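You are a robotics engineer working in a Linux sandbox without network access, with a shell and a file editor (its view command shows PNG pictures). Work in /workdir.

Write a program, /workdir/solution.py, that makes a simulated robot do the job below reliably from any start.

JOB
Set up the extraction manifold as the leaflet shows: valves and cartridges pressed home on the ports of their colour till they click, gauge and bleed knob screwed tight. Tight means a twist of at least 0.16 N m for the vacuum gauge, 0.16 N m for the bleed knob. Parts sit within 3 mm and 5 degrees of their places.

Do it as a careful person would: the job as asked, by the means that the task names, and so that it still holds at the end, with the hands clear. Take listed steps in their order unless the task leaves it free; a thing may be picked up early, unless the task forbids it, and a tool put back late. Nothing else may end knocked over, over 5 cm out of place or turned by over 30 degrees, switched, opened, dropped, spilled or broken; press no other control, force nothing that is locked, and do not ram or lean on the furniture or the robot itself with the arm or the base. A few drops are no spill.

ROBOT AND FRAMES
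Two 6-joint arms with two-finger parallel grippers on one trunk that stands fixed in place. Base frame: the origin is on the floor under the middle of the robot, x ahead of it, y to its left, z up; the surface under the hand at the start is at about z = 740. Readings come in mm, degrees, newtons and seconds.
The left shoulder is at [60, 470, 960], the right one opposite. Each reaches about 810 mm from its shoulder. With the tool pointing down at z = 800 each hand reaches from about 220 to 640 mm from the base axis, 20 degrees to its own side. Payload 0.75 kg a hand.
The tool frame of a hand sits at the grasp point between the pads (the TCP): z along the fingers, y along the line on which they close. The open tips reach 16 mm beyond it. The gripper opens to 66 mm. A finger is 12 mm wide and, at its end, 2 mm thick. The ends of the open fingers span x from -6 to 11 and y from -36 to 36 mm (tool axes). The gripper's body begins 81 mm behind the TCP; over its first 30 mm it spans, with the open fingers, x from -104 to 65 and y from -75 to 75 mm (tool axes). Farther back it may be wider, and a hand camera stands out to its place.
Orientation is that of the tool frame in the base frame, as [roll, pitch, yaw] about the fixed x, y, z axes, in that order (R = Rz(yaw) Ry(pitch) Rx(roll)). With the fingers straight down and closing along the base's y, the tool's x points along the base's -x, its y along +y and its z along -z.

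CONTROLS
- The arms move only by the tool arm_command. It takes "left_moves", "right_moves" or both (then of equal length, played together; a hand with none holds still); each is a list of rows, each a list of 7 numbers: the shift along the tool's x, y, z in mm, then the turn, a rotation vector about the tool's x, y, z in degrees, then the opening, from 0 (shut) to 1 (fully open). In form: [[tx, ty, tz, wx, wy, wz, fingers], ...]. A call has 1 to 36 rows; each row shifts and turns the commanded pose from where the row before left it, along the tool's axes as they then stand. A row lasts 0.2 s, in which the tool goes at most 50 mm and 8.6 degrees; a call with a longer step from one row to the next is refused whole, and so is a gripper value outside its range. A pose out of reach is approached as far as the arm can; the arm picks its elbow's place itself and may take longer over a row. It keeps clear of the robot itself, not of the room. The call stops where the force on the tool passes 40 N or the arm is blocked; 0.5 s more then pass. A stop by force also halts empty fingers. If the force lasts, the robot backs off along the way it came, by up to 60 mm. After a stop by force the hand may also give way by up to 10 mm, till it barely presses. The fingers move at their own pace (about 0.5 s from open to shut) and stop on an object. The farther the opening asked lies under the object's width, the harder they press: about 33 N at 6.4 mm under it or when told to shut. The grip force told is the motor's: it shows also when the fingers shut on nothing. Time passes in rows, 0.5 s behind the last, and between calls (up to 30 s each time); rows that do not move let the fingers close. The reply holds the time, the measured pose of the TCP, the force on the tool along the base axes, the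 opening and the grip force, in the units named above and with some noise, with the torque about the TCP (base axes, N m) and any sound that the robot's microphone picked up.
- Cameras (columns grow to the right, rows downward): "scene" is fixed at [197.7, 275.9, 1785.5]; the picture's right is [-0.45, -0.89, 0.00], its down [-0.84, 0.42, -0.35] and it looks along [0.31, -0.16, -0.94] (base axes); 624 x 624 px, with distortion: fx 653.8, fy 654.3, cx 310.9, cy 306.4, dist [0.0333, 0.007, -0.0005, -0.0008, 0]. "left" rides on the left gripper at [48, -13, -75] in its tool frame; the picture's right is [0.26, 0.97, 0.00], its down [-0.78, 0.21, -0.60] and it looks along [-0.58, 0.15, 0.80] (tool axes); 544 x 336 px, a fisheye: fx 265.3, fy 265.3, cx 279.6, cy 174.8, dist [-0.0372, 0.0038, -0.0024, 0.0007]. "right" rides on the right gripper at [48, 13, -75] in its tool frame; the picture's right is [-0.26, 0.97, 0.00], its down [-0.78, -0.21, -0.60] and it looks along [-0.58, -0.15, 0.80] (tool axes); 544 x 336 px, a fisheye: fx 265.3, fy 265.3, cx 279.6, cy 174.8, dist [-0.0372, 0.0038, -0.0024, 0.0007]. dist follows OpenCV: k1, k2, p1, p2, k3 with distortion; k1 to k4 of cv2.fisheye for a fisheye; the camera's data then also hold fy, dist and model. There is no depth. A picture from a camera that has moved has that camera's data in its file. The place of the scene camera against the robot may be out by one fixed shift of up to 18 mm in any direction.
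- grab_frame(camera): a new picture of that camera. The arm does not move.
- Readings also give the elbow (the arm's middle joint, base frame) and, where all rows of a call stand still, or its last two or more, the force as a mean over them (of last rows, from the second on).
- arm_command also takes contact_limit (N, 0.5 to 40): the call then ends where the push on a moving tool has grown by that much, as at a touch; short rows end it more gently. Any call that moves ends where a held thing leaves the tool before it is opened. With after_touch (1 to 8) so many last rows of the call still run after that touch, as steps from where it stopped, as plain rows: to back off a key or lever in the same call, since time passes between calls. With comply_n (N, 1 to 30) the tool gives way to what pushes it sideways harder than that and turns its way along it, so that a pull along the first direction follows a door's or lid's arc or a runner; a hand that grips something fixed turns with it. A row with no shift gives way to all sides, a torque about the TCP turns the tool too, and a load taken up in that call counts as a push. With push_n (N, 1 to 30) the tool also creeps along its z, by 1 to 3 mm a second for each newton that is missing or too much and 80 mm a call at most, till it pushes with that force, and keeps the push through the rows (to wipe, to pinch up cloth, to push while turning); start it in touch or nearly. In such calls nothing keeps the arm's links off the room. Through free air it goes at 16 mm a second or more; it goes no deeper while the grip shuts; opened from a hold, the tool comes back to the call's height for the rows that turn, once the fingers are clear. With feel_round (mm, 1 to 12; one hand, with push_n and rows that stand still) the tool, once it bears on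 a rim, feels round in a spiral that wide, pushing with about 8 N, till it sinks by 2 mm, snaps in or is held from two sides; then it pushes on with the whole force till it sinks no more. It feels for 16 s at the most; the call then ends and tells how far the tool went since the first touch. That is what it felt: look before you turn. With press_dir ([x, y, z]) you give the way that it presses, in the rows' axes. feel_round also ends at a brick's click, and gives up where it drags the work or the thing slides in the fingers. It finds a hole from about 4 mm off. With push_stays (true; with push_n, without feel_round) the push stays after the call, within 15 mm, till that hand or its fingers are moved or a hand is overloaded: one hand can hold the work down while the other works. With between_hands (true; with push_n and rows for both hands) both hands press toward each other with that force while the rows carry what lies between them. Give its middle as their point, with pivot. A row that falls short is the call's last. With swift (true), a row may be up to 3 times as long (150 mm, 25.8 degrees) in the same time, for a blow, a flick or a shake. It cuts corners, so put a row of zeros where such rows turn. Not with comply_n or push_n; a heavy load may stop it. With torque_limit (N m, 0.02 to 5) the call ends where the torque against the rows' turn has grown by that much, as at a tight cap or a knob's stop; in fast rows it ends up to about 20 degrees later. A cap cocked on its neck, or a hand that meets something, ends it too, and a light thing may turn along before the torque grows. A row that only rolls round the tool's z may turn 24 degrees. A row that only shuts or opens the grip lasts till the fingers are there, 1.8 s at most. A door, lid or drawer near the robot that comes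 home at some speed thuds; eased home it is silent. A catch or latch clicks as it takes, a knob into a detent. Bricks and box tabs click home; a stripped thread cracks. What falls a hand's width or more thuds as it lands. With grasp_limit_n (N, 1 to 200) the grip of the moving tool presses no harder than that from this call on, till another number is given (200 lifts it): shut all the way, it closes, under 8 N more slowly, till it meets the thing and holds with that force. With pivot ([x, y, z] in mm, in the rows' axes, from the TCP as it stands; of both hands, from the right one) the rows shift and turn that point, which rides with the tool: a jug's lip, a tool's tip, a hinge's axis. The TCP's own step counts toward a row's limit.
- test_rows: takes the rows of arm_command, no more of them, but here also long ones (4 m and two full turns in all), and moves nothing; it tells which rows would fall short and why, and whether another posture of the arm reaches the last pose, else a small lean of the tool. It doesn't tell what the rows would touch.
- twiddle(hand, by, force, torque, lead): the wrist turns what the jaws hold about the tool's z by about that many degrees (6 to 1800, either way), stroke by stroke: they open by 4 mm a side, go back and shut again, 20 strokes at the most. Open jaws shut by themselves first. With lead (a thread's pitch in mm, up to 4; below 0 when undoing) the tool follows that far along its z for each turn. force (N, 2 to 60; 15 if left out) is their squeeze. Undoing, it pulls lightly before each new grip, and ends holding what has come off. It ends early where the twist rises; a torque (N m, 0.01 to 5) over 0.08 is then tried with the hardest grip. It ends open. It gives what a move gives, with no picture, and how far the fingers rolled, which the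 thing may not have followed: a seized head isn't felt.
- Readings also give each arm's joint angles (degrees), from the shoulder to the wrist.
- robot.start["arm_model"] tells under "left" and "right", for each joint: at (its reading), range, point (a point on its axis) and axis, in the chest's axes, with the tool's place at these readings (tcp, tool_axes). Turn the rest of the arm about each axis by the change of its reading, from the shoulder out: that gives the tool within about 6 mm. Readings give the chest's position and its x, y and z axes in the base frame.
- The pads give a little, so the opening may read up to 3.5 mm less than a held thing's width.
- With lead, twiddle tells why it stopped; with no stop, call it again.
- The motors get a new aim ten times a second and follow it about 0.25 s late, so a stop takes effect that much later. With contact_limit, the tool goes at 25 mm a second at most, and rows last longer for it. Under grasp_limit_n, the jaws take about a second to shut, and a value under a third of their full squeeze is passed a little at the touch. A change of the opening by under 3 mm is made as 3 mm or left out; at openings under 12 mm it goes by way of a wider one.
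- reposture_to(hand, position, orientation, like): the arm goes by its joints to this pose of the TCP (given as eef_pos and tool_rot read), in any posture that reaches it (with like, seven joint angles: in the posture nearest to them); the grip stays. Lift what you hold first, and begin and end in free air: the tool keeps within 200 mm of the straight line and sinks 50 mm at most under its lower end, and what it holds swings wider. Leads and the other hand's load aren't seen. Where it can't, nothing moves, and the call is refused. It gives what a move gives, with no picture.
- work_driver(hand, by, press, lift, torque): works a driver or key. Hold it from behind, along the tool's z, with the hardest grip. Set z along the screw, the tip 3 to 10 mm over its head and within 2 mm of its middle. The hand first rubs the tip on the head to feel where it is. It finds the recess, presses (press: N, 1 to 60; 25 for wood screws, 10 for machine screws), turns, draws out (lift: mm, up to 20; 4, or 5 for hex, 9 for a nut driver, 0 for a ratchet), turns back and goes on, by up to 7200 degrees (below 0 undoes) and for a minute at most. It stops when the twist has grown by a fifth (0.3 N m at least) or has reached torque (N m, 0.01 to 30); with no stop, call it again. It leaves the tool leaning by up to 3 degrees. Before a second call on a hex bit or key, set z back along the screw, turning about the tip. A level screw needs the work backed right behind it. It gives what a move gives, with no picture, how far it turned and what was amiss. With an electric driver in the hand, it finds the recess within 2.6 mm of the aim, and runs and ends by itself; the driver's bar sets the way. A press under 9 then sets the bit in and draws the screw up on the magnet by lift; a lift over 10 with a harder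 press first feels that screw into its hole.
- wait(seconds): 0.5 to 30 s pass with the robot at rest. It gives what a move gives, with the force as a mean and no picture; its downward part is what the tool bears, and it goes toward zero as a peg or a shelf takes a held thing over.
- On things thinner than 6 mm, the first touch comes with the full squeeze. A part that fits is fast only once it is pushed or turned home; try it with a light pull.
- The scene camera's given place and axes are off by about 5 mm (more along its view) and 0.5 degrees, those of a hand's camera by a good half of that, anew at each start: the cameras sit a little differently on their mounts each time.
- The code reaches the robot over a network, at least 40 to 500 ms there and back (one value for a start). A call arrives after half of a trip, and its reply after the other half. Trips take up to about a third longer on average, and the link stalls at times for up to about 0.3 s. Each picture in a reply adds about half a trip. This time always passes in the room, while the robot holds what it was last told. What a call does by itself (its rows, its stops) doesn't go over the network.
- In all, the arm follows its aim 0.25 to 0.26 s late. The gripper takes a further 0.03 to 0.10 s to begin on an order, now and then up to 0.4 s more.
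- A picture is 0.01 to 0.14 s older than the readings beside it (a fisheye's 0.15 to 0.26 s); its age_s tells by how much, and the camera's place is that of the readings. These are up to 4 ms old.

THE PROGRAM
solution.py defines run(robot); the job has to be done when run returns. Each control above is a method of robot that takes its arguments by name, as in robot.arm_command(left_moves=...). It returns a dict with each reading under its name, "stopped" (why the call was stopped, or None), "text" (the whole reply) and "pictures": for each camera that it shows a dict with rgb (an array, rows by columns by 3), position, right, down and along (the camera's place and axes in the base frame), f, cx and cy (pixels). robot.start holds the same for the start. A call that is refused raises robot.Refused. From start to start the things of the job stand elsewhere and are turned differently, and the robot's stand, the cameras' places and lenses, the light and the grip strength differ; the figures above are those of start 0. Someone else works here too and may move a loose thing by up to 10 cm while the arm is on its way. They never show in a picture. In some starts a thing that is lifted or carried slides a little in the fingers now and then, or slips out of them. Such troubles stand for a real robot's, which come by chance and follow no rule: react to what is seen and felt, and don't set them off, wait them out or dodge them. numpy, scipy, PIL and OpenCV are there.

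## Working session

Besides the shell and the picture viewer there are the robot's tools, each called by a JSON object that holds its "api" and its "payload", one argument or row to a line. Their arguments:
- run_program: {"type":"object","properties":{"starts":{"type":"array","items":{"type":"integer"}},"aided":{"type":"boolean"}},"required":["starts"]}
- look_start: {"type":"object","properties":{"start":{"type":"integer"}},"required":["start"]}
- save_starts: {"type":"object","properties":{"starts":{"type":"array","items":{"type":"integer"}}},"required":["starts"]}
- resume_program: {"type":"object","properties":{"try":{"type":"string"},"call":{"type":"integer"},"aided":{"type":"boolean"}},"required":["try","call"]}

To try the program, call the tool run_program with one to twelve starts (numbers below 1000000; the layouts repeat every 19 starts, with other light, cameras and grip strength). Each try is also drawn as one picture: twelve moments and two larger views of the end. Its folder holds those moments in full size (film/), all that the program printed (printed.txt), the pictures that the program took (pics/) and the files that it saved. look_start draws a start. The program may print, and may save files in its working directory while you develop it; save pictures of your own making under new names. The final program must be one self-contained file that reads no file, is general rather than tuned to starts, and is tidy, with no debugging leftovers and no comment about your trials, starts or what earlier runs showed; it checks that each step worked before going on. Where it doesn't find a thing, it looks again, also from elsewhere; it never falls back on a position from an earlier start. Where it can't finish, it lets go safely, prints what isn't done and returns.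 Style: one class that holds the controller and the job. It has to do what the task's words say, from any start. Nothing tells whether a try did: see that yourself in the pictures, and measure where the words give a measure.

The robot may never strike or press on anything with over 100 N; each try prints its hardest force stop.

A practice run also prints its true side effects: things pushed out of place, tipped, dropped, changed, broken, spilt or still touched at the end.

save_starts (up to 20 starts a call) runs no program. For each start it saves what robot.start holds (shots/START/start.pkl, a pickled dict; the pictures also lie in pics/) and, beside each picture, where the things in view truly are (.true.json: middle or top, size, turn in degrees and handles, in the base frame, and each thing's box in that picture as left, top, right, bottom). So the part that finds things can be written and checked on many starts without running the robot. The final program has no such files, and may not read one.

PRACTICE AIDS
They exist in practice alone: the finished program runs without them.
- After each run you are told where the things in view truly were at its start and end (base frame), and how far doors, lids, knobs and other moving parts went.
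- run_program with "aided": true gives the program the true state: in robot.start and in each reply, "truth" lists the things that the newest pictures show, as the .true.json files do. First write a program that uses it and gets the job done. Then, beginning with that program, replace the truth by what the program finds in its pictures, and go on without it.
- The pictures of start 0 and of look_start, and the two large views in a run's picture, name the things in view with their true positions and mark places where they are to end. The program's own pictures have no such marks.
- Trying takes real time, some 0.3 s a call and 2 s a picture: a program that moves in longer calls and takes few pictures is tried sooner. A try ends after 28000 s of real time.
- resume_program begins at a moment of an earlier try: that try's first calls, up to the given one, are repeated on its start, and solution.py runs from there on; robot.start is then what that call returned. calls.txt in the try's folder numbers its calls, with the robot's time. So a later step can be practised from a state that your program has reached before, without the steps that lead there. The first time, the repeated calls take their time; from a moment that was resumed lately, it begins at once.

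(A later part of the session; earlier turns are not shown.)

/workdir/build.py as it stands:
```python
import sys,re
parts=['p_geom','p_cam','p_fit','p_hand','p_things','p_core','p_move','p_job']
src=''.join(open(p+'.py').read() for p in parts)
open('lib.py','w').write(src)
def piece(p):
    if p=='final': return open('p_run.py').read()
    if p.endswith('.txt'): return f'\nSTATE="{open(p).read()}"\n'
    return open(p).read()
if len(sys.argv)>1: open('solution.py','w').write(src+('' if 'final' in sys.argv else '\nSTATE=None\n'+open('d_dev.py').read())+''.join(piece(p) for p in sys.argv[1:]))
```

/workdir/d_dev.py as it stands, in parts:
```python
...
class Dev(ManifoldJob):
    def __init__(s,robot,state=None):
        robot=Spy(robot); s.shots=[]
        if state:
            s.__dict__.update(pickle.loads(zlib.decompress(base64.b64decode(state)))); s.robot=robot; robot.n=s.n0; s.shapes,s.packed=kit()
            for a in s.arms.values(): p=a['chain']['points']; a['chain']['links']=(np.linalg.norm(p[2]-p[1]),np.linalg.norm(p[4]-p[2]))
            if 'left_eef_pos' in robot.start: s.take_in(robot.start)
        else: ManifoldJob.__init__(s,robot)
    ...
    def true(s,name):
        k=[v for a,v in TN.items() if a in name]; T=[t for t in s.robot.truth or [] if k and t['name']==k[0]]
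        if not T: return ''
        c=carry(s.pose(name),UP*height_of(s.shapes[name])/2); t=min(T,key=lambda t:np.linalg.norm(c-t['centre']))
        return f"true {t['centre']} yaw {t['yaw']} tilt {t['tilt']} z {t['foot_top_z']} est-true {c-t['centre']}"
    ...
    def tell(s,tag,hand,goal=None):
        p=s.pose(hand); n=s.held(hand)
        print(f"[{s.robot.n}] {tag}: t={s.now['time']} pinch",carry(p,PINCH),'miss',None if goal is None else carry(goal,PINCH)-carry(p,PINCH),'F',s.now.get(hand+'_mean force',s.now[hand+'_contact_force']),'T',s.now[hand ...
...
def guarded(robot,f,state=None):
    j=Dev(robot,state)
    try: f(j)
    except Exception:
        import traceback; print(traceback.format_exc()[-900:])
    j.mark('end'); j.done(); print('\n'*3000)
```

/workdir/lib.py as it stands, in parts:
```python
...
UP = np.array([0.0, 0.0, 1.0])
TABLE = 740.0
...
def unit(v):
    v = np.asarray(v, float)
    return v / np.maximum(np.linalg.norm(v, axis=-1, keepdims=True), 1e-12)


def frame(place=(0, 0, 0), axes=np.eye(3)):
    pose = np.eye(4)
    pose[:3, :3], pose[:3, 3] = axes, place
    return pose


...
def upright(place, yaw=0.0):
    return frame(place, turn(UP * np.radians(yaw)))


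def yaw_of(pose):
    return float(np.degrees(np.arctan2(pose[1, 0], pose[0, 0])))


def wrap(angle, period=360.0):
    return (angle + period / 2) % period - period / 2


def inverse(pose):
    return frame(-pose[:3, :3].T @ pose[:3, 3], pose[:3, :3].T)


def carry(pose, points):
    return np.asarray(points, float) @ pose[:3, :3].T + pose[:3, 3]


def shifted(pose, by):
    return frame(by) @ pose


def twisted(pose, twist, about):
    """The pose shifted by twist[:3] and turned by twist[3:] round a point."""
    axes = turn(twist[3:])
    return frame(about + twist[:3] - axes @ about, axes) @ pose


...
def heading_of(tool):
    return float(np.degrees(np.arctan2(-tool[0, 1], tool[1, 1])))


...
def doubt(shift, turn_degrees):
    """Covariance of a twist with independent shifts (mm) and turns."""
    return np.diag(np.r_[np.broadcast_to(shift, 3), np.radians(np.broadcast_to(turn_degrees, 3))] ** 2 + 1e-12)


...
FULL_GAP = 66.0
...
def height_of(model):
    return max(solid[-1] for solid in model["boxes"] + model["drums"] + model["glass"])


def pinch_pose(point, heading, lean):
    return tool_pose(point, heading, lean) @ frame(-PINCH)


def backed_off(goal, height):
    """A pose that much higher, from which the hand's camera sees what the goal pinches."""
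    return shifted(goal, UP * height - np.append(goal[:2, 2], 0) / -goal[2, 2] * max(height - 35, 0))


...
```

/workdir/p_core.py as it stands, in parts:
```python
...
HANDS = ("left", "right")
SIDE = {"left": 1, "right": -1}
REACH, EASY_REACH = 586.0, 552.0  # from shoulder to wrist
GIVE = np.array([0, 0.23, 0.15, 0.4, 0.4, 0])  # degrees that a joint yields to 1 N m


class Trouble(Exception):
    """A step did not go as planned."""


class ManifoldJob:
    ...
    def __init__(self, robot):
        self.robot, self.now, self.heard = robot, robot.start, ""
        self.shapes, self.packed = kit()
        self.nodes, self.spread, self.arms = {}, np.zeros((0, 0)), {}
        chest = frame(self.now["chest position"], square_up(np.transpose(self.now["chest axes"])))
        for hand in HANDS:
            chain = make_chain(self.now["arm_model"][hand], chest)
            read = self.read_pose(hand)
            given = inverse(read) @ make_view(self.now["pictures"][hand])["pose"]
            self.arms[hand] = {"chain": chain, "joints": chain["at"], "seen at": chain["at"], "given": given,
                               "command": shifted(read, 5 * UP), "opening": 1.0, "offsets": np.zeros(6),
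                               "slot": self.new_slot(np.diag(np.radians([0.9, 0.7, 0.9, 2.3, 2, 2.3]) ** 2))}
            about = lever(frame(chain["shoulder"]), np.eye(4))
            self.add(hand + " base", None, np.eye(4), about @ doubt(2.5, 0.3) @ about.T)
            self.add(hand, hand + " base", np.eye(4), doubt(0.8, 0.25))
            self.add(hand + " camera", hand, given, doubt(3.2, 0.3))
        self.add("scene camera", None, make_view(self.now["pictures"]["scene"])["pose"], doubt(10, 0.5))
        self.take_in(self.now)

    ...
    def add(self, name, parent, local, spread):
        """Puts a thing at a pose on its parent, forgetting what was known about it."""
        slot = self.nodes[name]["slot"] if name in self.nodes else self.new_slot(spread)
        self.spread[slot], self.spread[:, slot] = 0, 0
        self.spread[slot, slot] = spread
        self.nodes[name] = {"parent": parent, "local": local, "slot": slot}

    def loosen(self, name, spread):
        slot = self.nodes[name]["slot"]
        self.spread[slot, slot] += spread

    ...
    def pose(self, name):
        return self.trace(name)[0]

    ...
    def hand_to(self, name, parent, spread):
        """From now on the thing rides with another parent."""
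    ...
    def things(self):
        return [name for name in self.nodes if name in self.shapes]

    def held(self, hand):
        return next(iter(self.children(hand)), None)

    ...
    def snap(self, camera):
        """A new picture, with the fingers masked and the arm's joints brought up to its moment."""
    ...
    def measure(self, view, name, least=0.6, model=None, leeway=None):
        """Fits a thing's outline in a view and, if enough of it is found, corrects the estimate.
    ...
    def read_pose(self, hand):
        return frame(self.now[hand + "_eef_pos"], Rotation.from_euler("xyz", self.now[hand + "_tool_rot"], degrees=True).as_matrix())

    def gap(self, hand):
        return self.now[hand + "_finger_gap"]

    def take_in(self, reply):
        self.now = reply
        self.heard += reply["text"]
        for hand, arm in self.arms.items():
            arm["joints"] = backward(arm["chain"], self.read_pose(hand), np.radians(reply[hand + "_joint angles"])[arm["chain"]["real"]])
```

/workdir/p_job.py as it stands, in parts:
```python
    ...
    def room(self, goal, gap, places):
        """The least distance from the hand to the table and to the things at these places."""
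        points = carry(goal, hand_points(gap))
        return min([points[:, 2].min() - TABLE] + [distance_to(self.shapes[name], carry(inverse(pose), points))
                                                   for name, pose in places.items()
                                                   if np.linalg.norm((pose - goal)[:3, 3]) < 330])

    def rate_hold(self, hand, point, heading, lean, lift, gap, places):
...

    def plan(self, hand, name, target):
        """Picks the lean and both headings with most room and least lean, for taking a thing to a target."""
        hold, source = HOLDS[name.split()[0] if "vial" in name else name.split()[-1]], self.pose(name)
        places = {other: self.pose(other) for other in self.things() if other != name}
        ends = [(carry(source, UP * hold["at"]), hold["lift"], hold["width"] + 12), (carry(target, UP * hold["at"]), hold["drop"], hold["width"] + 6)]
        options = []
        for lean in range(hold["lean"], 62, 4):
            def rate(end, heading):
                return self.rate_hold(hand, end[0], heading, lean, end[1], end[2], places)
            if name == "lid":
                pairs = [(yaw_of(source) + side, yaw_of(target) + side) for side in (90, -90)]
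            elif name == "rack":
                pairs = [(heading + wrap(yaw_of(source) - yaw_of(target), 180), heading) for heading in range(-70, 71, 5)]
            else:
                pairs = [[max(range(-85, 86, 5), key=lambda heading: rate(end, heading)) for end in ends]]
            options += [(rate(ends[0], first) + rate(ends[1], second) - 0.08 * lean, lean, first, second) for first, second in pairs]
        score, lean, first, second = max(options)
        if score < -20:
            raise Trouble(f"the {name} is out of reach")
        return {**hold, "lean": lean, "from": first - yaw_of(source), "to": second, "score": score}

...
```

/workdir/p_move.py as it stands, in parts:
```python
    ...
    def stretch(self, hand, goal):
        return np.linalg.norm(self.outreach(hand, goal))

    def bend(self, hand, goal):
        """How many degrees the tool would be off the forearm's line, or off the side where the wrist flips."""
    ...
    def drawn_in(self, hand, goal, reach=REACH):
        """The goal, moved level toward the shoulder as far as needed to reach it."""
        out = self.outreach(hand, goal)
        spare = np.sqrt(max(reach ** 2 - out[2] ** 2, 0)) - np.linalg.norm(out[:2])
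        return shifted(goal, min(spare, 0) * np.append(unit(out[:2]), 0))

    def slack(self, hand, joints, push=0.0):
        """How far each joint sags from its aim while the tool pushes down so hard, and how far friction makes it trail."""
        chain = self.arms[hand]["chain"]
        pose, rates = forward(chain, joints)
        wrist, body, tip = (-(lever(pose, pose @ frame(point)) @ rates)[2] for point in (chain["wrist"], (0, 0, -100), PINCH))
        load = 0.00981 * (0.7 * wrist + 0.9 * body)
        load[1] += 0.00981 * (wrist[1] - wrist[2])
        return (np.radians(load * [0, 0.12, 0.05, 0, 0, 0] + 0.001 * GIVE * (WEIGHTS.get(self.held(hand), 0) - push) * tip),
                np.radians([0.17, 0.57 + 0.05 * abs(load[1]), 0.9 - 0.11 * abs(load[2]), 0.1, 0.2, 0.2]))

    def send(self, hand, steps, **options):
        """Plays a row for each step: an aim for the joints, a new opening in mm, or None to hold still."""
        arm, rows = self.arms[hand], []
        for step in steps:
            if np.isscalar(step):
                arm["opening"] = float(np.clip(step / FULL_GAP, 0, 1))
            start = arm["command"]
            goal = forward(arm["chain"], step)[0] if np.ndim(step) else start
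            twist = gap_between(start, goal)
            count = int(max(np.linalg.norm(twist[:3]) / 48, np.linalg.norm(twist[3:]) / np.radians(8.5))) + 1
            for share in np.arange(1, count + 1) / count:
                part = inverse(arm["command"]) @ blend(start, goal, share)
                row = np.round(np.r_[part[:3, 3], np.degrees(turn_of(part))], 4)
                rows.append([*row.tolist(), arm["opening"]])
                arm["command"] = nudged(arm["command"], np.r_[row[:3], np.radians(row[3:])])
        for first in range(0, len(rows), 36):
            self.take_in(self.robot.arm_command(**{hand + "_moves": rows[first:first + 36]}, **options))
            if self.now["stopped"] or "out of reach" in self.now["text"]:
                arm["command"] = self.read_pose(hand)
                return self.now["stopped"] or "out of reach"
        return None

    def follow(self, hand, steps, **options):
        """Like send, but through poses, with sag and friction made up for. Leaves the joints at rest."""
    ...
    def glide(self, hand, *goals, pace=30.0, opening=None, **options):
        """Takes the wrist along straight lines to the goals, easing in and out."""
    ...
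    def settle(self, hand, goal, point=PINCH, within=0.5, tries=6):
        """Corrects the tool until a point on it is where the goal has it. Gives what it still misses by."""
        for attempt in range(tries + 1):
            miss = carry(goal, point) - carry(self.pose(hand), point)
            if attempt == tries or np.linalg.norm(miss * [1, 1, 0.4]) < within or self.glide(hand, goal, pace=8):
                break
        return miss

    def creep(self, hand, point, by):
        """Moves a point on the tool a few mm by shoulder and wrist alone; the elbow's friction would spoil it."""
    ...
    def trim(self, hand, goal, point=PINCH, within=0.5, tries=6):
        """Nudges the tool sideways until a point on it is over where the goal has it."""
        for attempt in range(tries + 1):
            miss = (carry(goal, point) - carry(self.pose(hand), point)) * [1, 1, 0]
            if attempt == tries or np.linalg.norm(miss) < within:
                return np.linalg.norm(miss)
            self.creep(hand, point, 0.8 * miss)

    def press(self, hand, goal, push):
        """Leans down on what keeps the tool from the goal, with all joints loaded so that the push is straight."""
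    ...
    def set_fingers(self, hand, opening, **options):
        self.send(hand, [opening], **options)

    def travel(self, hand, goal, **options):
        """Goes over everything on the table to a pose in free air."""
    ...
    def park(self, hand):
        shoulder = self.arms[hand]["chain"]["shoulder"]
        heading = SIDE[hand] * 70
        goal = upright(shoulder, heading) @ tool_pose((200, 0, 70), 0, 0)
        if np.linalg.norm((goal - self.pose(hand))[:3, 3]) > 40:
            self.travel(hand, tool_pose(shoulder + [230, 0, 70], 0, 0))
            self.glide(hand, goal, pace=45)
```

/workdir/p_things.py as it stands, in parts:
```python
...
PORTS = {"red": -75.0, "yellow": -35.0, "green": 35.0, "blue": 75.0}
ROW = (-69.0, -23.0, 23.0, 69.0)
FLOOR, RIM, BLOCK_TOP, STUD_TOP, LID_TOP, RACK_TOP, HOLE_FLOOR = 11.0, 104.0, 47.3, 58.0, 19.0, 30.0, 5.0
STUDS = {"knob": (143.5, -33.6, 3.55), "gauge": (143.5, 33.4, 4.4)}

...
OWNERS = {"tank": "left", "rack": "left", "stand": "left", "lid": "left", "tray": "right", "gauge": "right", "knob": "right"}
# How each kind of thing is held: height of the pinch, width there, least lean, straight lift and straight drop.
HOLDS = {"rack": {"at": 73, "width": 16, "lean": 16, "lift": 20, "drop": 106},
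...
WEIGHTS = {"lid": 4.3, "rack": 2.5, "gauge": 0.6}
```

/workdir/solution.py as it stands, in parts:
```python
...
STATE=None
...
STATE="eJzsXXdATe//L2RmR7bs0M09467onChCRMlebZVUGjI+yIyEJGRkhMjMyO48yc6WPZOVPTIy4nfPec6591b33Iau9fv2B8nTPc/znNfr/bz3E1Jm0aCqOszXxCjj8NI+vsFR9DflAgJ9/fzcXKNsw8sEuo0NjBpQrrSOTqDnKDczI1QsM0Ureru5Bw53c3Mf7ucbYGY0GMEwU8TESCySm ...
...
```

```bash
cd /workdir && cat x4.py; grep -v '^$' runs/012_start0/printed.txt | cut -c1-170 | tail -28; grep -v '^$' runs/013_start0/printed.txt | grep -v 'right tank' | cut -c1-170 | head -24;  grep -v '^$' runs/014_start0/printed.txt | grep -v 'right ' | cut -c1-170 | tail -32; ls runs/014_start0
```

```text
def job(j):
    j.park('left'); h='right'
    n='knob'; at=(*STUDS[n][:2],BLOCK_TOP)
    hold=j.plan(h,n,j.pose('tank')@frame(at)); j.rehearse(h,{**hold,'drop':30},'tank',at); j.pick(h,n,hold); j.tell('picked',h); j.mark('picked')
    goal=j.bring(h,hold,'tank',at,['tank']); j.mark('brought')
    tip=j.nodes[n]['local'][:3,3]
    j.glide(h,goal(15),pace=4); j.look(h,'tank'); j.trim(h,goal(15),tip,within=.5); j.tell('trim',h,goal(15)); j.mark('over')
    for z in (10,6,2,-2):
        if j.glide(h,goal(z),pace=3): break
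        j.tell(f'z{z}',h,goal(z)); j.look(h,'tank')
def run(robot): guarded(robot,job,STATE)
  [127] right knob: ok 0.75/33/s1 [ 0.5  0.  -0.2] [ 0.   0.1 -0. ] 
  [129] right knob: ok 0.91/41/s1 [ 0.6  0.1 -0.4] [ 0.   0.1 -0. ] 
  [134] right knob: ok 1.00/26/s0 [ 0.4 -0.  -0.1] [ 0.  0. -0.] true [661.0, -311.0, 750.0] yaw -107.0 tilt 0 z [740.0, 759.0] est-true [ 2.9  5.1 -0.7]
  [136] right knob: ok 1.00/26/s0 [-0. -0. -0.] [0. 0. 0.] true [659.0, -312.0, 760.0] yaw -107.0 tilt 0 z [750.0, 770.0] est-true [ 2.6  5.1 -0.2]
[136] picked: t=256.1 pinch [ 661.5 -306.7  761.4] miss None F [15.4, 3.4, -3.3] T [-0.13, 0.23, -0.01] gap 25.0 32.9
== MARK picked call 136 t=256.1
  [138] right knob: ok 0.96/25/s0 [-0.  0.  0.] [-0.  0. -0.] true [497.0, -80.0, 878.0] yaw -82.0 tilt 1 z [868.0, 888.0] est-true [ 1.1  3.9 -0.7]
  [138] right tank: ok 0.97/139/s2 [-1.3 -0.6 -0.3] [-0.2  0.   0.1] 
  [140] right knob: ok 0.96/25/s0 [-0.  -0.   0.1] [ 0. -0.  0.] true [502.0, -74.0, 816.0] yaw -81.0 tilt 1 z [807.0, 826.0] est-true [ 1.6  4.1 -0.6]
  [140] right tank: ok 0.95/102/s1 [ 0.4 -0.5  0.3] [-0. -0. -0.] 
== MARK brought call 140 t=266.1
  [142] right knob: ok 0.96/25/s0 [-0.  -0.   0.1] [0. 0. 0.] true [503.0, -74.0, 815.0] yaw -82.0 tilt 1 z [806.0, 825.0] est-true [ 1.   4.5 -0.6]
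  [142] right tank: ok 0.97/105/s1 [ 0.3 -0.1  0.1] [-0. -0. -0.] 
[150] trim: t=276.7 pinch [502.5 -68.2 815.8] miss [-0.1 -1.  -2.1] F [7.7, 7.6, -0.5] T [-0.16, 0.17, -0.01] gap 25.0 33.0
== MARK over call 150 t=276.7
[151] z10: t=279.3 pinch [501.5 -69.9 811. ] miss [ 0.9  0.7 -2.3] F [-0.5, -1.2, -0.6] T [-0.09, 0.18, -0.02] gap 25.0 32.9
  [152] right knob: ok 1.00/26/s0 [-0.  0.  0.] [0. 0. 0.] true [501.0, -75.0, 810.0] yaw -86.0 tilt 1 z [801.0, 820.0] est-true [ 0.9  4.7 -0.4]
  [152] right tank: ok 0.94/98/s1 [ 0.1 -0.1  0.2] [-0. -0. -0.] 
[153] z6: t=281.9 pinch [503.5 -68.4 810.5] miss [-1.  -0.8 -5.8] F [-0.1, 0.7, 3.3] T [-0.09, 0.12, 0.0] gap 25.0 33.1
  [154] right knob: ok 1.00/26/s0 [-0. -0.  0.] [0. 0. 0.] true [502.0, -73.0, 810.0] yaw -86.0 tilt 0 z [800.0, 819.0] est-true [ 1.3  4.4 -1.4]
  [154] right tank: ok 0.97/100/s1 [-0.3  0.  -0.1] [-0.  0.  0.] 
[155] z2: t=285.0 pinch [504.1 -68.  810.2] miss [-1.6 -1.2 -9.5] F [-11.0, -10.5, 2.7] T [0.08, -0.21, 0.03] gap 25.0 33.2
  [156] right knob: ok 0.96/25/s0 [-0.1 -0.  -0. ] [-0.  0.  0.] true [503.0, -73.0, 809.0] yaw -86.0 tilt 4 z [799.0, 820.0] est-true [ 0.7  4.9 -0.8]
  [156] right tank: ok 0.97/103/s0 [-0.2 -0.  -0.1] [-0.  0.  0.] 
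[157] z-2: t=288.5 pinch [505.6 -67.1 805.3] miss [-3.  -2.1 -8.5] F [-2.5, -3.4, 8.3] T [-0.04, 0.01, -0.04] gap 24.6 32.9
  [158] right knob: ok 0.38/10/s0 1.00/27/s4 [-2.5 -2.2  2.3] [-0.8 -0.2 -0. ] true [501.0, -74.0, 807.0] yaw -86.0 tilt 0 z [798.0, 817.0] est-true [ 1.9  4.5 -1.2]
  [158] right tank: ok 0.91/95/s1 [ 0.3 -0.1  0.1] [-0. -0. -0.] 
== MARK end call 158 t=288.5
  [160] right knob: ok 0.88/37/s1 [-0.1 -0.1 -0.7] [ 0. -0.  0.] 
true [501.0, -74.0, 807.0] yaw -86.0 tilt 0 z [798.0, 817.0] est-true [ 1.5  4.5 -1.1]
16 [(-20, -5), (-10, -4), (0, -1), (10, -1), (20, 0), (30, 1), (40, 3), (50, 3), (60, 3), (70, 3), (80, 3), (90, 2), (100, 2), (110, 2), (120, -100), (130, -100)]
20 [(-20, -5), (-10, -3), (0, -1), (10, -1), (20, 1), (30, 3), (40, 3), (50, 3), (60, 3), (70, 2), (80, 2), (90, 2), (100, 2), (110, 2), (120, 1), (130, -100)]
24 [(-20, -5), (-10, -4), (0, -1), (10, 0), (20, 1), (30, 3), (40, 3), (50, 3), (60, 2), (70, 2), (80, 2), (90, 2), (100, 2), (110, 2), (120, 1), (130, -100)]
28 [(-20, -5), (-10, -4), (0, -1), (10, 0), (20, 2), (30, 2), (40, 3), (50, 3), (60, 2), (70, 2), (80, 2), (90, 2), (100, 2), (110, 1), (120, 1), (130, -100)]
32 [(-20, -5), (-10, -4), (0, -1), (10, 1), (20, 2), (30, 2), (40, 3), (50, 2), (60, 2), (70, 2), (80, 2), (90, 2), (100, 1), (110, 1), (120, 1), (130, -100)]
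[165] shut: t=302.4 pinch [501.7 -69.3 806.5] miss [ 0.8 -0.1  1.9] F [-16.62, -11.41, -0.03] T [0.03, -0.25, -0.11] gap 25.6 9.7
[166] turned: t=306.6 pinch [501.9 -69.9 805.9] miss [0.6 0.4 2.5] F [1.1, 0.4, -3.3] T [0.24, -0.16, 0.03] gap 25.6 9.9
   rot miss [-0.2 -0.2 -0. ]
  [168] right knob: ok 0.88/37/s0 [-0.1 -0.1 -0.1] [ 0. -0.  0.] 
0 [143.6 -33.7  55.7] true [501.0, -74.0, 807.0] yaw -166.0 tilt 0 z [797.0, 816.0] est-true [ 1.3  4.4 -1.2]
[170] shut: t=313.4 pinch [500.9 -68.9 807.8] miss [ 1.4 -0.7  0.5] F [3.86, 2.61, 1.46] T [0.05, 0.11, 0.12] gap 25.2 9.4
[171] turned: t=317.6 pinch [501.8 -69.5 807.5] miss [ 0.5 -0.1  0.7] F [-6.0, -5.9, 0.4] T [0.19, -0.26, 0.05] gap 25.2 9.8
   rot miss [ 0.1 -0.3 -0. ]
  [173] right knob: ok 0.95/41/s1 [-0.1  0.  -0.4] [ 0. -0. -0.] 
1 [143.6 -33.8  55.3] true [501.0, -74.0, 807.0] yaw 114.0 tilt 0 z [797.0, 816.0] est-true [ 1.3  4.4 -1.7]
[175] shut: t=325.4 pinch [501.  -69.  807.7] miss [ 1.3 -0.5  0.1] F [-0.66, -0.88, 1.46] T [-0.2, 0.18, 0.01] gap 25.4 9.9
[176] turned: t=329.6 pinch [502.  -69.5 807.3] miss [ 0.3 -0.1  0.6] F [-5.0, -5.7, -0.6] T [0.17, -0.27, 0.03] gap 25.4 9.8
   rot miss [-0.1 -0.2  0.2]
  [178] right knob: ok 0.98/42/s0 [-0.1 -0.  -0.2] [ 0. -0. -0.] 
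2 [143.6 -33.8  55. ] true [501.0, -74.0, 806.0] yaw 29.0 tilt 0 z [797.0, 816.0] est-true [ 1.3  4.4 -0.9]
[182] shut: t=339.5 pinch [501.4 -70.8 803.8] miss [0.8 1.2 3.8] F [5.02, 3.65, -1.25] T [0.01, 0.17, -0.01] gap 25.2 9.6
[183] turned: t=343.7 pinch [500.4 -70.5 803.5] miss [1.8 0.9 4.1] F [-5.8, -6.6, -1.6] T [0.25, -0.23, 0.03] gap 25.2 10.2
   rot miss [0.1 0.  0.1]
[274] turned: t=625.9 pinch [501.6 -69.5 801.6] miss [ 0.5 -0.  -0.5] F [0.9, 1.2, -0.2] T [-0.05, 0.08, 0.12] gap 25.6 10.8
   rot miss [ 0.1 -0.1 -0.2]
17 [143.6 -33.9  48. ] true [501.0, -74.0, 800.0] yaw -76.0 tilt 0 z [790.0, 809.0] est-true [ 1.1  4.5 -1.9]
[276] turned: t=634.1 pinch [500.4 -69.9 800.3] miss [1.6 0.3 0.3] F [-4.5, -4.1, 0.2] T [0.07, -0.14, 0.17] gap 25.6 11.2
   rot miss [ 0.1 -0.2 -0.2]
[277] turned: t=642.1 pinch [501.5 -69.1 799.9] miss [ 0.5 -0.4  0.7] F [0.7, 1.0, 0.0] T [-0.16, -0.01, 0.03] gap 25.6 11.4
   rot miss [ 0.  -0.1  0.3]
[278] turned: t=649.7 pinch [501.3 -69.3 799.7] miss [ 0.8 -0.3  0.9] F [-0.4, -0.7, -1.4] T [0.0, -0.06, 0.14] gap 25.6 10.9
   rot miss [ 0.  -0.1 -0.2]
20 [143.6 -34.   48. ] true [500.0, -74.0, 800.0] yaw -76.0 tilt 0 z [790.0, 809.0] est-true [ 2.1  4.5 -1.9]
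[280] turned: t=657.9 pinch [502.1 -68.8 800.8] miss [-0.1 -0.7 -0.2] F [-1.9, -1.0, -3.3] T [0.28, -0.26, 0.14] gap 25.6 10.8
   rot miss [-0.2  0.2 -0.3]
[281] turned: t=666.3 pinch [502.  -68.8 800.1] miss [ 0.1 -0.7  0.4] F [-2.1, -2.7, 0.1] T [0.07, -0.18, 0.11] gap 25.6 10.8
   rot miss [-0.1 -0.1  0.1]
[282] turned: t=674.0 pinch [501.7 -69.3 801.3] miss [ 0.4 -0.2 -0.7] F [4.6, 6.1, -0.2] T [-0.27, 0.01, -0.04] gap 25.6 11.0
   rot miss [ 0.  -0.1 -0. ]
23 [143.6 -34.   48. ] true [500.0, -74.0, 800.0] yaw -77.0 tilt 0 z [790.0, 809.0] est-true [ 2.1  4.5 -1.9]
== MARK snug call 283 t=674.0
[284] grip 16: t=682.1 pinch [501.7 -69.3 802.1] miss [ 0.4 -0.2 -1.5] F [0.7, 2.0, -1.7] T [-0.08, 0.07, 0.16] gap 25.4 16.2
   rot miss [ 0.2  0.2 -0.1]
16 [143.6 -34.   48. ] true [501.0, -74.0, 800.0] yaw -79.0 tilt 0 z [790.0, 809.0] est-true [ 1.1  4.5 -1.9]
[286] grip 20: t=689.3 pinch [500.9 -70.4 800.6] miss [ 1.1  0.9 -0. ] F [-2.5, -3.2, -1.5] T [0.04, -0.3, 0.26] gap 25.2 18.8
   rot miss [ 0.2  0.1 -0.4]
20 [143.6 -34.   47.9] true [501.0, -74.0, 800.0] yaw -87.0 tilt 0 z [790.0, 809.0] est-true [ 1.   4.5 -2. ]
[288] grip 25: t=696.8 pinch [502.5 -68.7 800.9] miss [-0.4 -0.8 -0.3] F [1.3, 3.3, -5.0] T [-0.02, 0.0, 0.26] gap 25.2 22.1
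   rot miss [ 0.1  0.1 -0.7]
25 [143.6 -34.   48.1] true [501.0, -74.0, 800.0] yaw -87.0 tilt 0 z [790.0, 809.0] est-true [ 1.   4.5 -1.8]
[290] grip 200: t=704.6 pinch [501.4 -70.  800.1] miss [0.6 0.5 0.5] F [5.9, 5.8, 0.5] T [-0.15, 0.2, 0.39] gap 25.0 33.5
   rot miss [ 0.3  0.3 -0.7]
200 [143.6 -34.   48.2] true [501.0, -74.0, 800.0] yaw -87.0 tilt 0 z [790.0, 809.0] est-true [ 1.   4.5 -1.7]
== MARK end call 291 t=704.6
calls.txt
film
film.png
log.pkl
pics
printed.txt
solution.py
state_283.txt
state_291.txt
```

```bash
cd /workdir && python3 - <<'E'
s=open('p_things.py').read()
s=s[:s.index("# How each kind of thing is held")]+'''# How each kind of thing is handled. at, width: where it is pinched. lean: the hand's least. spare: extra opening on
# the way in and out. hover: where it waits over its socket's mouth. entry: how deep it goes to stand, under that push.
FIELDS = ("at", "width", "weight", "lean", "spare", "hover", "entry", "push")
KINDS = {kind: dict(zip(FIELDS, values)) for kind, values in {
    "rack": (73, 16.0, 2.5, 16, 12, 13, 5.0, 0),
    "vial": (64, 22.0, 0.2, 16, 10, 14, 4.0, 3),
    "knob": (12, 26.0, 0.1, 16, 10, 14, 1.4, 5),
    "gauge": (25, 44.0, 0.6, 16, 9, 14, 1.4, 5),
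    "lid": (31, 13.5, 4.3, 16, 12, 14, 4.5, 0),
    "valve": (24, 16.8, 0.0, 20, 16, 12, 2.8, 9),
    "cartridge": (30, 16.0, 0.1, 20, 16, 12, 2.3, 9)}.items()}


def kind_of(name):
    return next(KINDS[word] for word in name.split() if word in KINDS)
'''
s=s.replace('''FLOOR, RIM, BLOCK_TOP, STUD_TOP, LID_TOP, RACK_TOP, HOLE_FLOOR = 11.0, 104.0, 47.3, 58.0, 19.0, 30.0, 5.0
''','''FLOOR, RIM, BLOCK_TOP, STUD_TOP, THREAD_TOP = 11.0, 104.0, 47.3, 58.0, 60.0
LID_TOP, LID_LIP, RACK_TOP, HOLE_FLOOR, VALVE_TOP, TIP = 19.0, 6.0, 30.0, 5.0, 31.0, 10.0
''')
open('p_things.py','w').write(s)

s=open('p_core.py').read()
s=s.replace('''SIDE = {"left": 1, "right": -1}
''','''SIDE = {"left": 1, "right": -1}
OTHER = {"left": "right", "right": "left"}
''')
s=s.replace('''        self.robot, self.now, self.heard = robot, robot.start, ""
''','''        self.robot, self.now = robot, robot.start
''').replace('''        self.heard += reply["text"]
''','')
s=s.replace('''        self.nodes, self.spread, self.arms = {}, np.zeros((0, 0)), {}
''','''        self.nodes, self.spread, self.arms = {}, np.zeros((0, 0)), {}
        self.holds, self.lost, self.wrong = {}, set(), []
''')
open('p_core.py','w').write(s)

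s=open('p_move.py').read()
s=s.replace('''        return (np.radians(load * [0, 0.12, 0.05, 0, 0, 0] + 0.001 * GIVE * (WEIGHTS.get(self.held(hand), 0) - push) * tip),''','''        weight = kind_of(self.held(hand))["weight"] if self.held(hand) else 0.0
        return (np.radians(load * [0, 0.12, 0.05, 0, 0, 0] + 0.001 * GIVE * (weight - push) * tip),''')
s=s.replace('''            if self.now["stopped"] or "out of reach" in self.now["text"]:
                arm["command"] = self.read_pose(hand)
                return self.now["stopped"] or "out of reach"
        return None
''','''            stopped = self.now["stopped"] or ("out of reach" if "out of reach" in self.now["text"] else None)
            if stopped:
                arm["command"] = self.read_pose(hand)
            name = self.held(hand)
            if name and self.gap(hand) < kind_of(name)["width"] - 7:
                self.hand_to(name, None, doubt(30, 10))
                self.lost.add(name)
                raise Trouble(f"the {name} slipped out of the fingers")
            if stopped:
                return stopped
        return None
''')
open('p_move.py','w').write(s)

s=open('p_job.py').read()
s=s[:s.index("    def plan(self")]+'''    def plan(self, hand, name, mouth, depth):
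        """Picks the lean and both headings with most room and least lean, for taking a thing into a socket."""
        kind, source, target = kind_of(name), self.pose(name), shifted(mouth, -depth * UP)
        places = {other: self.pose(other) for other in self.things() if other != name}
        swing = (-WRING, 0, WRING) if self.is_plugged(name) else (0,)
        options = []
        for lean in range(kind["lean"], 62, 4):
            def taking(heading):
                return min(self.rate_hold(hand, carry(source, UP * kind["at"]), heading + more, lean, 0 if more else 20,
                                          kind["width"] + kind["spare"], places) for more in swing)

            def leaving(heading):
                return self.rate_hold(hand, carry(target, UP * kind["at"]), heading, lean, depth + kind["hover"],
                                      kind["width"] + kind["spare"], places)

            if name == "lid":
                pairs = [(yaw_of(source) + side, yaw_of(target) + side) for side in (90, -90)]
            elif name == "rack":
                pairs = [(heading + wrap(yaw_of(source) - yaw_of(target), 180), heading) for heading in range(-70, 71, 5)]
            else:
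                pairs = [[max(range(-85, 86, 5), key=rate) for rate in (taking, leaving)]]
            options += [(taking(first) + leaving(second) - 0.08 * lean, lean, first, second) for first, second in pairs]
        score, lean, first, second = max(options)
        if score < -20:
            raise Trouble(f"the {name} is out of reach")
        return {**kind, "lean": lean, "from": first - yaw_of(source), "to": second, "score": score}

    def arc(self, hand, name):
        """The lean and the two headings between which the hand has room to turn a thing on its stud."""
        kind, places = kind_of(name), {other: self.pose(other) for other in self.things() if other != name}
        point = carry(self.pose("tank"), (*STUDS[name][:2], BLOCK_TOP + kind["at"]))
        options = []
        for lean in range(20, 45, 4):
            for first in range(0, 90, 5):
                last = first
                while last < first + 95 and self.has_room(hand, point, last, lean, kind["width"] + 7, places):
                    last += 5
                options.append((last - first - 0.3 * lean, lean, first, last - 5))
        return max(options)[1:]

    def has_room(self, hand, point, heading, lean, gap, places):
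        goal = pinch_pose(point, heading, lean)
        return self.stretch(hand, goal) < EASY_REACH + 15 and self.bend(hand, goal) > 15 and self.room(goal, gap, places) > 2.5

    # ------------------------------------------------------------ picking up and putting down

    def is_plugged(self, name):
        return self.marks(name)[0] == "lid" and name != "lid"

    def marks(self, name):
        """What to measure in order to know where a thing is."""
        parent = self.nodes[name]["parent"]
        if parent in ("stand", "tray"):
            return [parent]
        if parent == "lid" or parent and "valve" in parent:
            return ["lid", name]
        return [name] if parent is None or name == "lid" else ["tank", name]

    def pick(self, hand, name, hold):
        marks, plugged = self.marks(name), self.is_plugged(name)

        def goal():
            return pinch_pose(carry(self.pose(name), UP * hold["at"]), hold["from"] + yaw_of(self.pose(name)), hold["lean"])

        def look():
            if not self.look(hand, *marks):
                self.lost.add(marks[0])
                raise Trouble(f"the {marks[0]} is not where it was")

        above = height_of(self.shapes[name]) - hold["at"] + 14
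        self.travel(hand, backed_off(goal(), above + 70), opening=FULL_GAP)
        look()
        self.glide(hand, self.drawn_in(hand, backed_off(goal(), above + 25)), pace=15)
        look()
        self.glide(hand, self.drawn_in(hand, backed_off(goal(), above), REACH + 8), pace=15, opening=hold["width"] + hold["spare"])
        look()
        self.glide(hand, goal(), pace=8)
        self.look(hand, *marks)
        self.settle(hand, goal(), within=1.0, tries=3)
        self.trim(hand, goal(), within=0.6, tries=4)
        self.set_fingers(hand, 0, grasp_limit_n=200)
        if abs(self.gap(hand) - hold["width"] + 1.2) > 3:
            self.lost.add(marks[0])
            raise Trouble(f"the {name} is not in the fingers")
        mouth = shifted(self.pose(name), UP * hold["entry"])
        self.hand_to(name, hand, doubt([0.5, 0.5, 0.3], [0.5, 0.5, 1.5]))
        self.holds[hand] = hold
        self.look(hand)
        if plugged:
            self.wring_out(hand, mouth)
        self.rise(hand, 20)
        self.look(hand)

    def wring_out(self, hand, mouth):
        """Draws a part out of a port by turning it to and fro; a plain pull would lift the lid."""
        start, angle = self.pose(hand), 0
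        for attempt in range(4):
            poses = []
            for turn_to in (WRING, -WRING, WRING, -WRING, 0):
                poses += [twisted(start, np.r_[0, 0, 7 + attempt, 0, 0, np.radians(between)], mouth[:3, 3])
                          for between in np.linspace(angle, turn_to, 2 + abs(turn_to - angle) // 7)[1:]]
                angle = turn_to
            self.follow(hand, poses)
            self.loosen("lid", LID_PLAY)
            if self.pose(self.held(hand))[2, 3] > mouth[2, 3] + 2 and self.measure(self.snap(hand), "lid", 0.72):
                return
        raise Trouble(f"the {self.held(hand)} does not come out of its port")

    def fetch(self, hand, name, base, mouth, depth):
        """Takes a thing in hand, so held that it can go that deep into a socket of a base thing."""
        if self.held(hand) != name:
            self.park(OTHER[hand])
            hold = self.plan(hand, name, self.pose(base) @ frame(mouth), depth)
            if base == "tank":
                self.rehearse(hand, hold, mouth)
            self.pick(hand, name, hold)

    def rehearse(self, hand, hold, mouth):
        """Measures the tank with the empty hand from where the held thing will hide it."""
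        for back, rise in ((70, 40), (35, 0), (0, 0)):
            point = carry(self.pose("tank"), mouth) + UP * (hold["at"] + hold["hover"] + rise)
            goal = pinch_pose(point, hold["to"], hold["lean"])
            self.travel(hand, shifted(goal, -back * unit(goal[:3, 2] * [1, 1, 0])), opening=FULL_GAP)
            self.look(hand, "tank")

    def goal_for(self, hand, base, at):
        """The tool's pose at which the held thing is at a place on a base; a round thing is turned to suit the hold."""
        name, target = self.held(hand), self.pose(base) @ frame(at)
        back = inverse(self.nodes[name]["local"])
        off = self.holds[hand]["to"] - heading_of(target @ back)
        return target @ upright((0, 0, 0), {"lid": 0, "rack": 180 * np.rint(off / 180)}.get(name, off)) @ back

    def place_on(self, name, base):
        return carry(inverse(self.pose(base)), self.pose(name)[:3, 3])

    def set_in(self, hand, base, mouth, marks):
        """Brings the held thing over a socket and sinks it in lightly, as deep as it needs to be guided."""
        name, hold = self.held(hand), self.holds[hand]

        def goal(height, aside=(0, 0, 0)):
            return shifted(self.goal_for(hand, base, mouth), UP * height + aside)

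        def height():
            return self.place_on(name, base)[2] - mouth[2]

        clear = max(TABLE + RIM + 12 - carry(self.pose(base), mouth)[2], 0) if base == "rack" else 0
        self.travel(hand, backed_off(goal(hold["hover"] + clear), 60))
        self.look(hand, *marks)
        for hover in sorted({hold["hover"] + clear, hold["hover"]}, reverse=True):
            self.glide(hand, self.drawn_in(hand, goal(hover), REACH + 8), pace=12)
            self.look(hand, *marks)
        for ahead, across in ((0, 0), (-1, 0), (1, 0), (0, 1), (0, -1), (-2, 0), (2, 0)):
            aside = carry(upright((0, 0, 0), hold["to"]), (1.2 * ahead, 1.2 * across, 0))
            self.glide(hand, goal(5, aside), pace=4)
            self.look(hand, *marks)
            foot = self.nodes[name]["local"][:3, 3]
            self.creep(hand, foot, carry(goal(2, aside), foot) - carry(self.pose(hand), foot))
            self.trim(hand, goal(2, aside), foot, within=0.45)
            for _ in range(5):
                before = height()
                by = (carry(goal(0, aside), foot) - carry(self.pose(hand), foot)) * (0.7 if before > 0 else 0.3)
                self.creep(hand, foot, np.append(by[:2], -2.5 if before > 0.5 else -4.0))
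                if height() < -hold["entry"] or before - height() < 0.4 and before < 1.5:
                    break
            for push in range(3, hold["push"] + 1, 2):
                if height() > -hold["entry"]:
                    self.press(hand, shifted(self.pose(hand), -0.5 * UP), push)
            self.look(hand, *marks)
            if height() < -0.75 * hold["entry"] and np.linalg.norm((self.place_on(name, base) - mouth)[:2]) < 3.5:
                return
        raise Trouble(f"the {name} does not go into its place")

    def lower(self, hand, base, seat):
        """Lets the held thing down its guide until it rests on its seat."""
        name = self.held(hand)
        for height in (40, 12, 3, -3):
            if self.place_on(name, base)[2] > seat[2] + height + 2:
                aim = np.append(self.place_on(name, base)[:2] + np.array(seat[:2]), 2 * seat[2] + 2 * height) / 2
                self.glide(hand, self.goal_for(hand, base, aim), pace=6)

    def let_go(self, hand, base):
        name, hold = self.held(hand), self.holds[hand]
        self.press(hand, self.pose(hand), 0)
        self.hand_to(name, base, doubt(0.8, 1.5))
        self.set_fingers(hand, hold["width"] + hold["spare"])
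        self.withdraw(hand, slant=self.is_plugged(name))

    def withdraw(self, hand, slant=False):
        start = self.pose(hand)
        self.glide(hand, self.drawn_in(hand, shifted(start, -55 * start[:3, 2] if slant else 45 * UP)), pace=8)
        self.glide(hand, self.drawn_in(hand, backed_off(self.pose(hand), 35 if slant else 45)), opening=FULL_GAP)

    def check(self, hand, name, base, seat, marks):
        """Measures a thing that was put down, and objects unless it sits upright on its seat."""
        view = self.snap(hand)
        for mark in marks:
            self.measure(view, mark)
        if not self.measure(view, name, leeway=doubt(2.5, 2.0)):
            self.lost.add(name)
            raise Trouble(f"the {name} is not to be seen in its place")
        local = inverse(self.pose(base)) @ self.pose(name)
        miss = local[:3, 3] - seat
        if np.linalg.norm(miss[:2]) > 3.5 or abs(miss[2]) > 2.5 or np.linalg.norm(local[:2, 2]) > np.radians(4):
            raise Trouble(f"the {name} does not sit right")

    # ------------------------------------------------------------ the leaflet's steps

    def put(self, name, base, seat, depth):
        """Stands a thing on a seat that lies so deep in its guide."""
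        hand, mouth, marks = "left", seat + depth * UP, ["tank", base][:1 + (base != "tank")]
        self.fetch(hand, name, base, mouth, depth)
        self.set_in(hand, base, mouth, marks)
        self.lower(hand, base, seat)
        self.let_go(hand, base)
        self.check(hand, name, base, seat, marks)

    def screw(self, name):
        """Sets the knob or gauge on its stud and turns it, stroke by stroke, till it is tight."""
        hand, kind, stud = "right", kind_of(name), np.append(STUDS[name][:2], 0)
        if self.nodes[name]["parent"] != "tank":
            self.fetch(hand, name, "tank", stud + THREAD_TOP * UP, kind["entry"])
            self.set_in(hand, "tank", stud + THREAD_TOP * UP, ["tank"])
            self.press(hand, self.pose(hand), 1.5)
            self.hand_to(name, "tank", doubt(0.5, 1.0))
        lean, last, first = self.arc(hand, name)
        print(name, "arc", lean, last, first)

        def at(heading):
            height = self.place_on(name, "tank")[2] + kind["at"]
            return pinch_pose(carry(self.pose("tank"), stud + UP * height), heading, lean)

        def sweep(a, b, step=7.4):
            return [at(heading) for heading in np.linspace(a, b, 2 + int(abs(b - a) / step))[1:]]

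        grip = 2000 / kind["width"]  # newtons of squeeze that carry about 1 N m
        self.set_fingers(hand, kind["width"] + 7)
        self.glide(hand, at(last), pace=12)
        for stroke_number in range(70):
            if stroke_number % 4 == 0:
                self.loosen(name, doubt([0.1, 0.1, 0.8], 0.1))
                if name not in self.look(hand, "tank", name):
                    print("not seen")
                print(stroke_number, self.place_on(name, "tank"), self.true(name))
                if self.place_on(name, "tank")[2] < BLOCK_TOP + 1.5:
                    break
            self.follow(hand, [kind["width"] + 7, *sweep(last, first), None, 0, *sweep(first, last)], grasp_limit_n=0.16 * grip)
            self.tell("stroke", hand, at(last))
        self.mark("snug")
        for stroke_number in range(12):
            self.follow(hand, [kind["width"] + 7, *sweep(heading_of(self.pose(hand)), first), None, 0], grasp_limit_n=0.34 * grip)
            stopped = self.follow(hand, sweep(first, last, 4), torque_limit=0.22)
            self.tell(f"final {stopped} {heading_of(self.pose(hand)):.0f}", hand)
            self.look(hand, "tank", name)
            print(stroke_number, self.place_on(name, "tank"), self.true(name))
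        self.set_fingers(hand, kind["width"] + 7)
        self.withdraw(hand)

    def plug(self, name):
        """Presses a valve or cartridge home; one that the right hand can't take there, it leaves in the blue port for the left."""
        colour, part = name.split()

        def socket(colour):
            return ("lid", np.array([PORTS[colour], 0, LID_TOP])) if part == "valve" else (colour + " valve", VALVE_TOP * UP)

        hand = "left" if PORTS[colour] < 0 else "right"
        if hand == "left" and self.held(hand) != name and not self.is_plugged(name):
            base, mouth = socket("blue")
            self.fetch("right", name, base, mouth, TIP)
            self.set_in("right", base, mouth, ["lid"])
            self.let_go("right", base)
            self.loosen("lid", LID_PLAY)
            self.check("right", name, base, mouth - UP * kind_of(name)["entry"], ["lid"])
        base, mouth = socket(colour)
        self.fetch(hand, name, base, mouth, TIP)
        self.set_in(hand, base, mouth, ["lid"])
        start = self.pose(hand)
        for push in range(11, 38, 3):
            stopped = self.press(hand, shifted(start, UP * (self.pose(hand)[2, 3] - start[2, 3] - 1)), push)
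            print("push", push, self.now[hand + "_contact_force"], self.place_on(name, base) - mouth)
            if stopped or "snap" in self.now["text"]:
                break
        clicked = "snap" in self.now["text"]
        self.let_go(hand, base)
        self.loosen("lid", LID_PLAY)
        if not clicked:
            raise Trouble(f"the {name} did not click")
        self.add(name, base, frame(mouth - TIP * UP), doubt(0.2, 0.3))

    def steps(self):
        """What the leaflet asks for, in its order: a description and how to do it."""
        steps = [("rack into the tank", self.put, "rack", "tank", FLOOR * UP, RIM - FLOOR)]
        for number, x in enumerate(sorted(PORTS.values(), reverse=True)):
            steps.append((f"vial {number + 1} into the rack", self.put_vial, f"vial {number + 1}", x))
        steps += [(f"{name} screwed tight", self.screw, name) for name in ("knob", "gauge")]
        steps.append(("lid onto the tank", self.put, "lid", "tank", (RIM - LID_LIP) * UP, LID_LIP))
        return steps + [(f"{colour} {part} pressed home", self.plug, f"{colour} {part}")
                        for part in ("valve", "cartridge") for colour in ("yellow", "red", "green", "blue")]

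    def put_vial(self, name, x):
        along = np.sign((inverse(self.pose("tank")) @ self.pose("rack"))[0, 0])
        self.put(name, "rack", np.array([x * along, 0, HOLE_FLOOR]), RACK_TOP - 1.5 - HOLE_FLOOR)
'''
open('p_job.py','w').write(s)
s=open('p_core.py').read()
s=s.replace("\n\nclass Trouble","WRING = 25  # degrees to each side by which a part is turned out of a port\nLID_PLAY = doubt([1.0, 1.0, 0.1], [0.05, 0.05, 0.4])\n\n\nclass Trouble")
open('p_core.py','w').write(s)
s=open('d_dev.py').read()
s=s.replace("s.robot=robot; robot.n=s.n0;","s.robot=robot; robot.n=s.n0; [s.__dict__.setdefault(k,v) for k,v in dict(holds={},lost=set(),wrong=[]).items()];")
open('d_dev.py','w').write(s)
E
cat > x15.py <<'E'
def job(j):
    j.glide('right',j.pose('right'),opening=33); j.withdraw('right'); j.screw('gauge')
def run(robot): guarded(robot,job,STATE)
E
python3 build.py runs/014_start0/state_291.txt x15.py; sed -n 1,14p p_core.py
```

```text
# ---------------------------------------------------------------- the controller and the job

HANDS = ("left", "right")
SIDE = {"left": 1, "right": -1}
OTHER = {"left": "right", "right": "left"}
REACH, EASY_REACH = 586.0, 552.0  # from shoulder to wrist
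GIVE = np.array([0, 0.23, 0.15, 0.4, 0.4, 0])  # degrees that a joint yields to 1 N m
WRING = 25  # degrees to each side by which a part is turned out of a port
LID_PLAY = doubt([1.0, 1.0, 0.1], [0.05, 0.05, 0.4])


class Trouble(Exception):
```

{"api": "resume_program", "payload": {
  "try": "014_start0",
  "call": 291,
  "aided": true
}}

```text
start 0: the program ran to its end; ended at 1386 s after 168 calls; force stops 0; side effects: none; picture: runs/030_start0/film.png
truly, at the start (base frame, mm): vial rack middle [391.0, 325.0, 781.0], turned -103.0 degrees; amber vial middle [555.0, 358.0, 782.0], turned -115.0 degrees; amber vial middle [536.0, 317.0, 782.0], turned -115.0 degrees; amber vial middle [517.0, 275.0, 782.0], turned -115.0 degrees; amber vial middle [497.0, 233.0, 782.0], turned -115.0 degrees; manifold lid middle [739.0, 365.0, 760.0], turned -97.0 degrees; flow valve middle [463.0, -269.0, 764.0], turned -110.0 degrees; flow valve middle [495.0, -183.0, 764.0], turned -110.0 degrees; flow valve middle [447.0, -312.0, 764.0], turned -110.0 degrees; flow valve middle [479.0, -226.0, 764.0], turned -110.0 degrees; extraction cartridge middle [526.0, -243.0, 786.0], turned -110.0 degrees; extraction cartridge middle [494.0, -329.0, 787.0], turned -110.0 degrees; extraction cartridge middle [542.0, -200.0, 786.0], turned -110.0 degrees; extraction cartridge middle [510.0, -286.0, 787.0], turned -110.0 degrees; vacuum gauge middle [613.0, -227.0, 757.0], turned -79.0 degrees; bleed knob middle [661.0, -311.0, 750.0], turned -106.0 degrees
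truly, at the end (base frame, mm): vial rack middle [538.0, 71.0, 792.0], turned -89.0 degrees; amber vial middle [539.0, -4.0, 792.0], turned -174.0 degrees; amber vial middle [539.0, 36.0, 792.0], turned -179.0 degrees; amber vial middle [516.0, 275.0, 782.0], turned -115.0 degrees; amber vial middle [497.0, 233.0, 782.0], turned -115.0 degrees; manifold lid middle [739.0, 365.0, 760.0], turned -97.0 degrees; flow valve middle [463.0, -269.0, 764.0], turned -110.0 degrees; flow valve middle [495.0, -183.0, 764.0], turned -110.0 degrees; flow valve middle [447.0, -312.0, 764.0], turned -110.0 degrees; flow valve middle [479.0, -226.0, 764.0], turned -110.0 degrees; extraction cartridge middle [526.0, -243.0, 786.0], turned -110.0 degrees; extraction cartridge middle [494.0, -329.0, 787.0], turned -110.0 degrees; extraction cartridge middle [542.0, -200.0, 786.0], turned -110.0 degrees; extraction cartridge middle [510.0, -286.0, 787.0], turned -110.0 degrees; vacuum gauge middle [571.0, -74.0, 807.0], turned -108.0 degrees; bleed knob middle [505.0, -75.0, 800.0], turned -86.0 degrees
```

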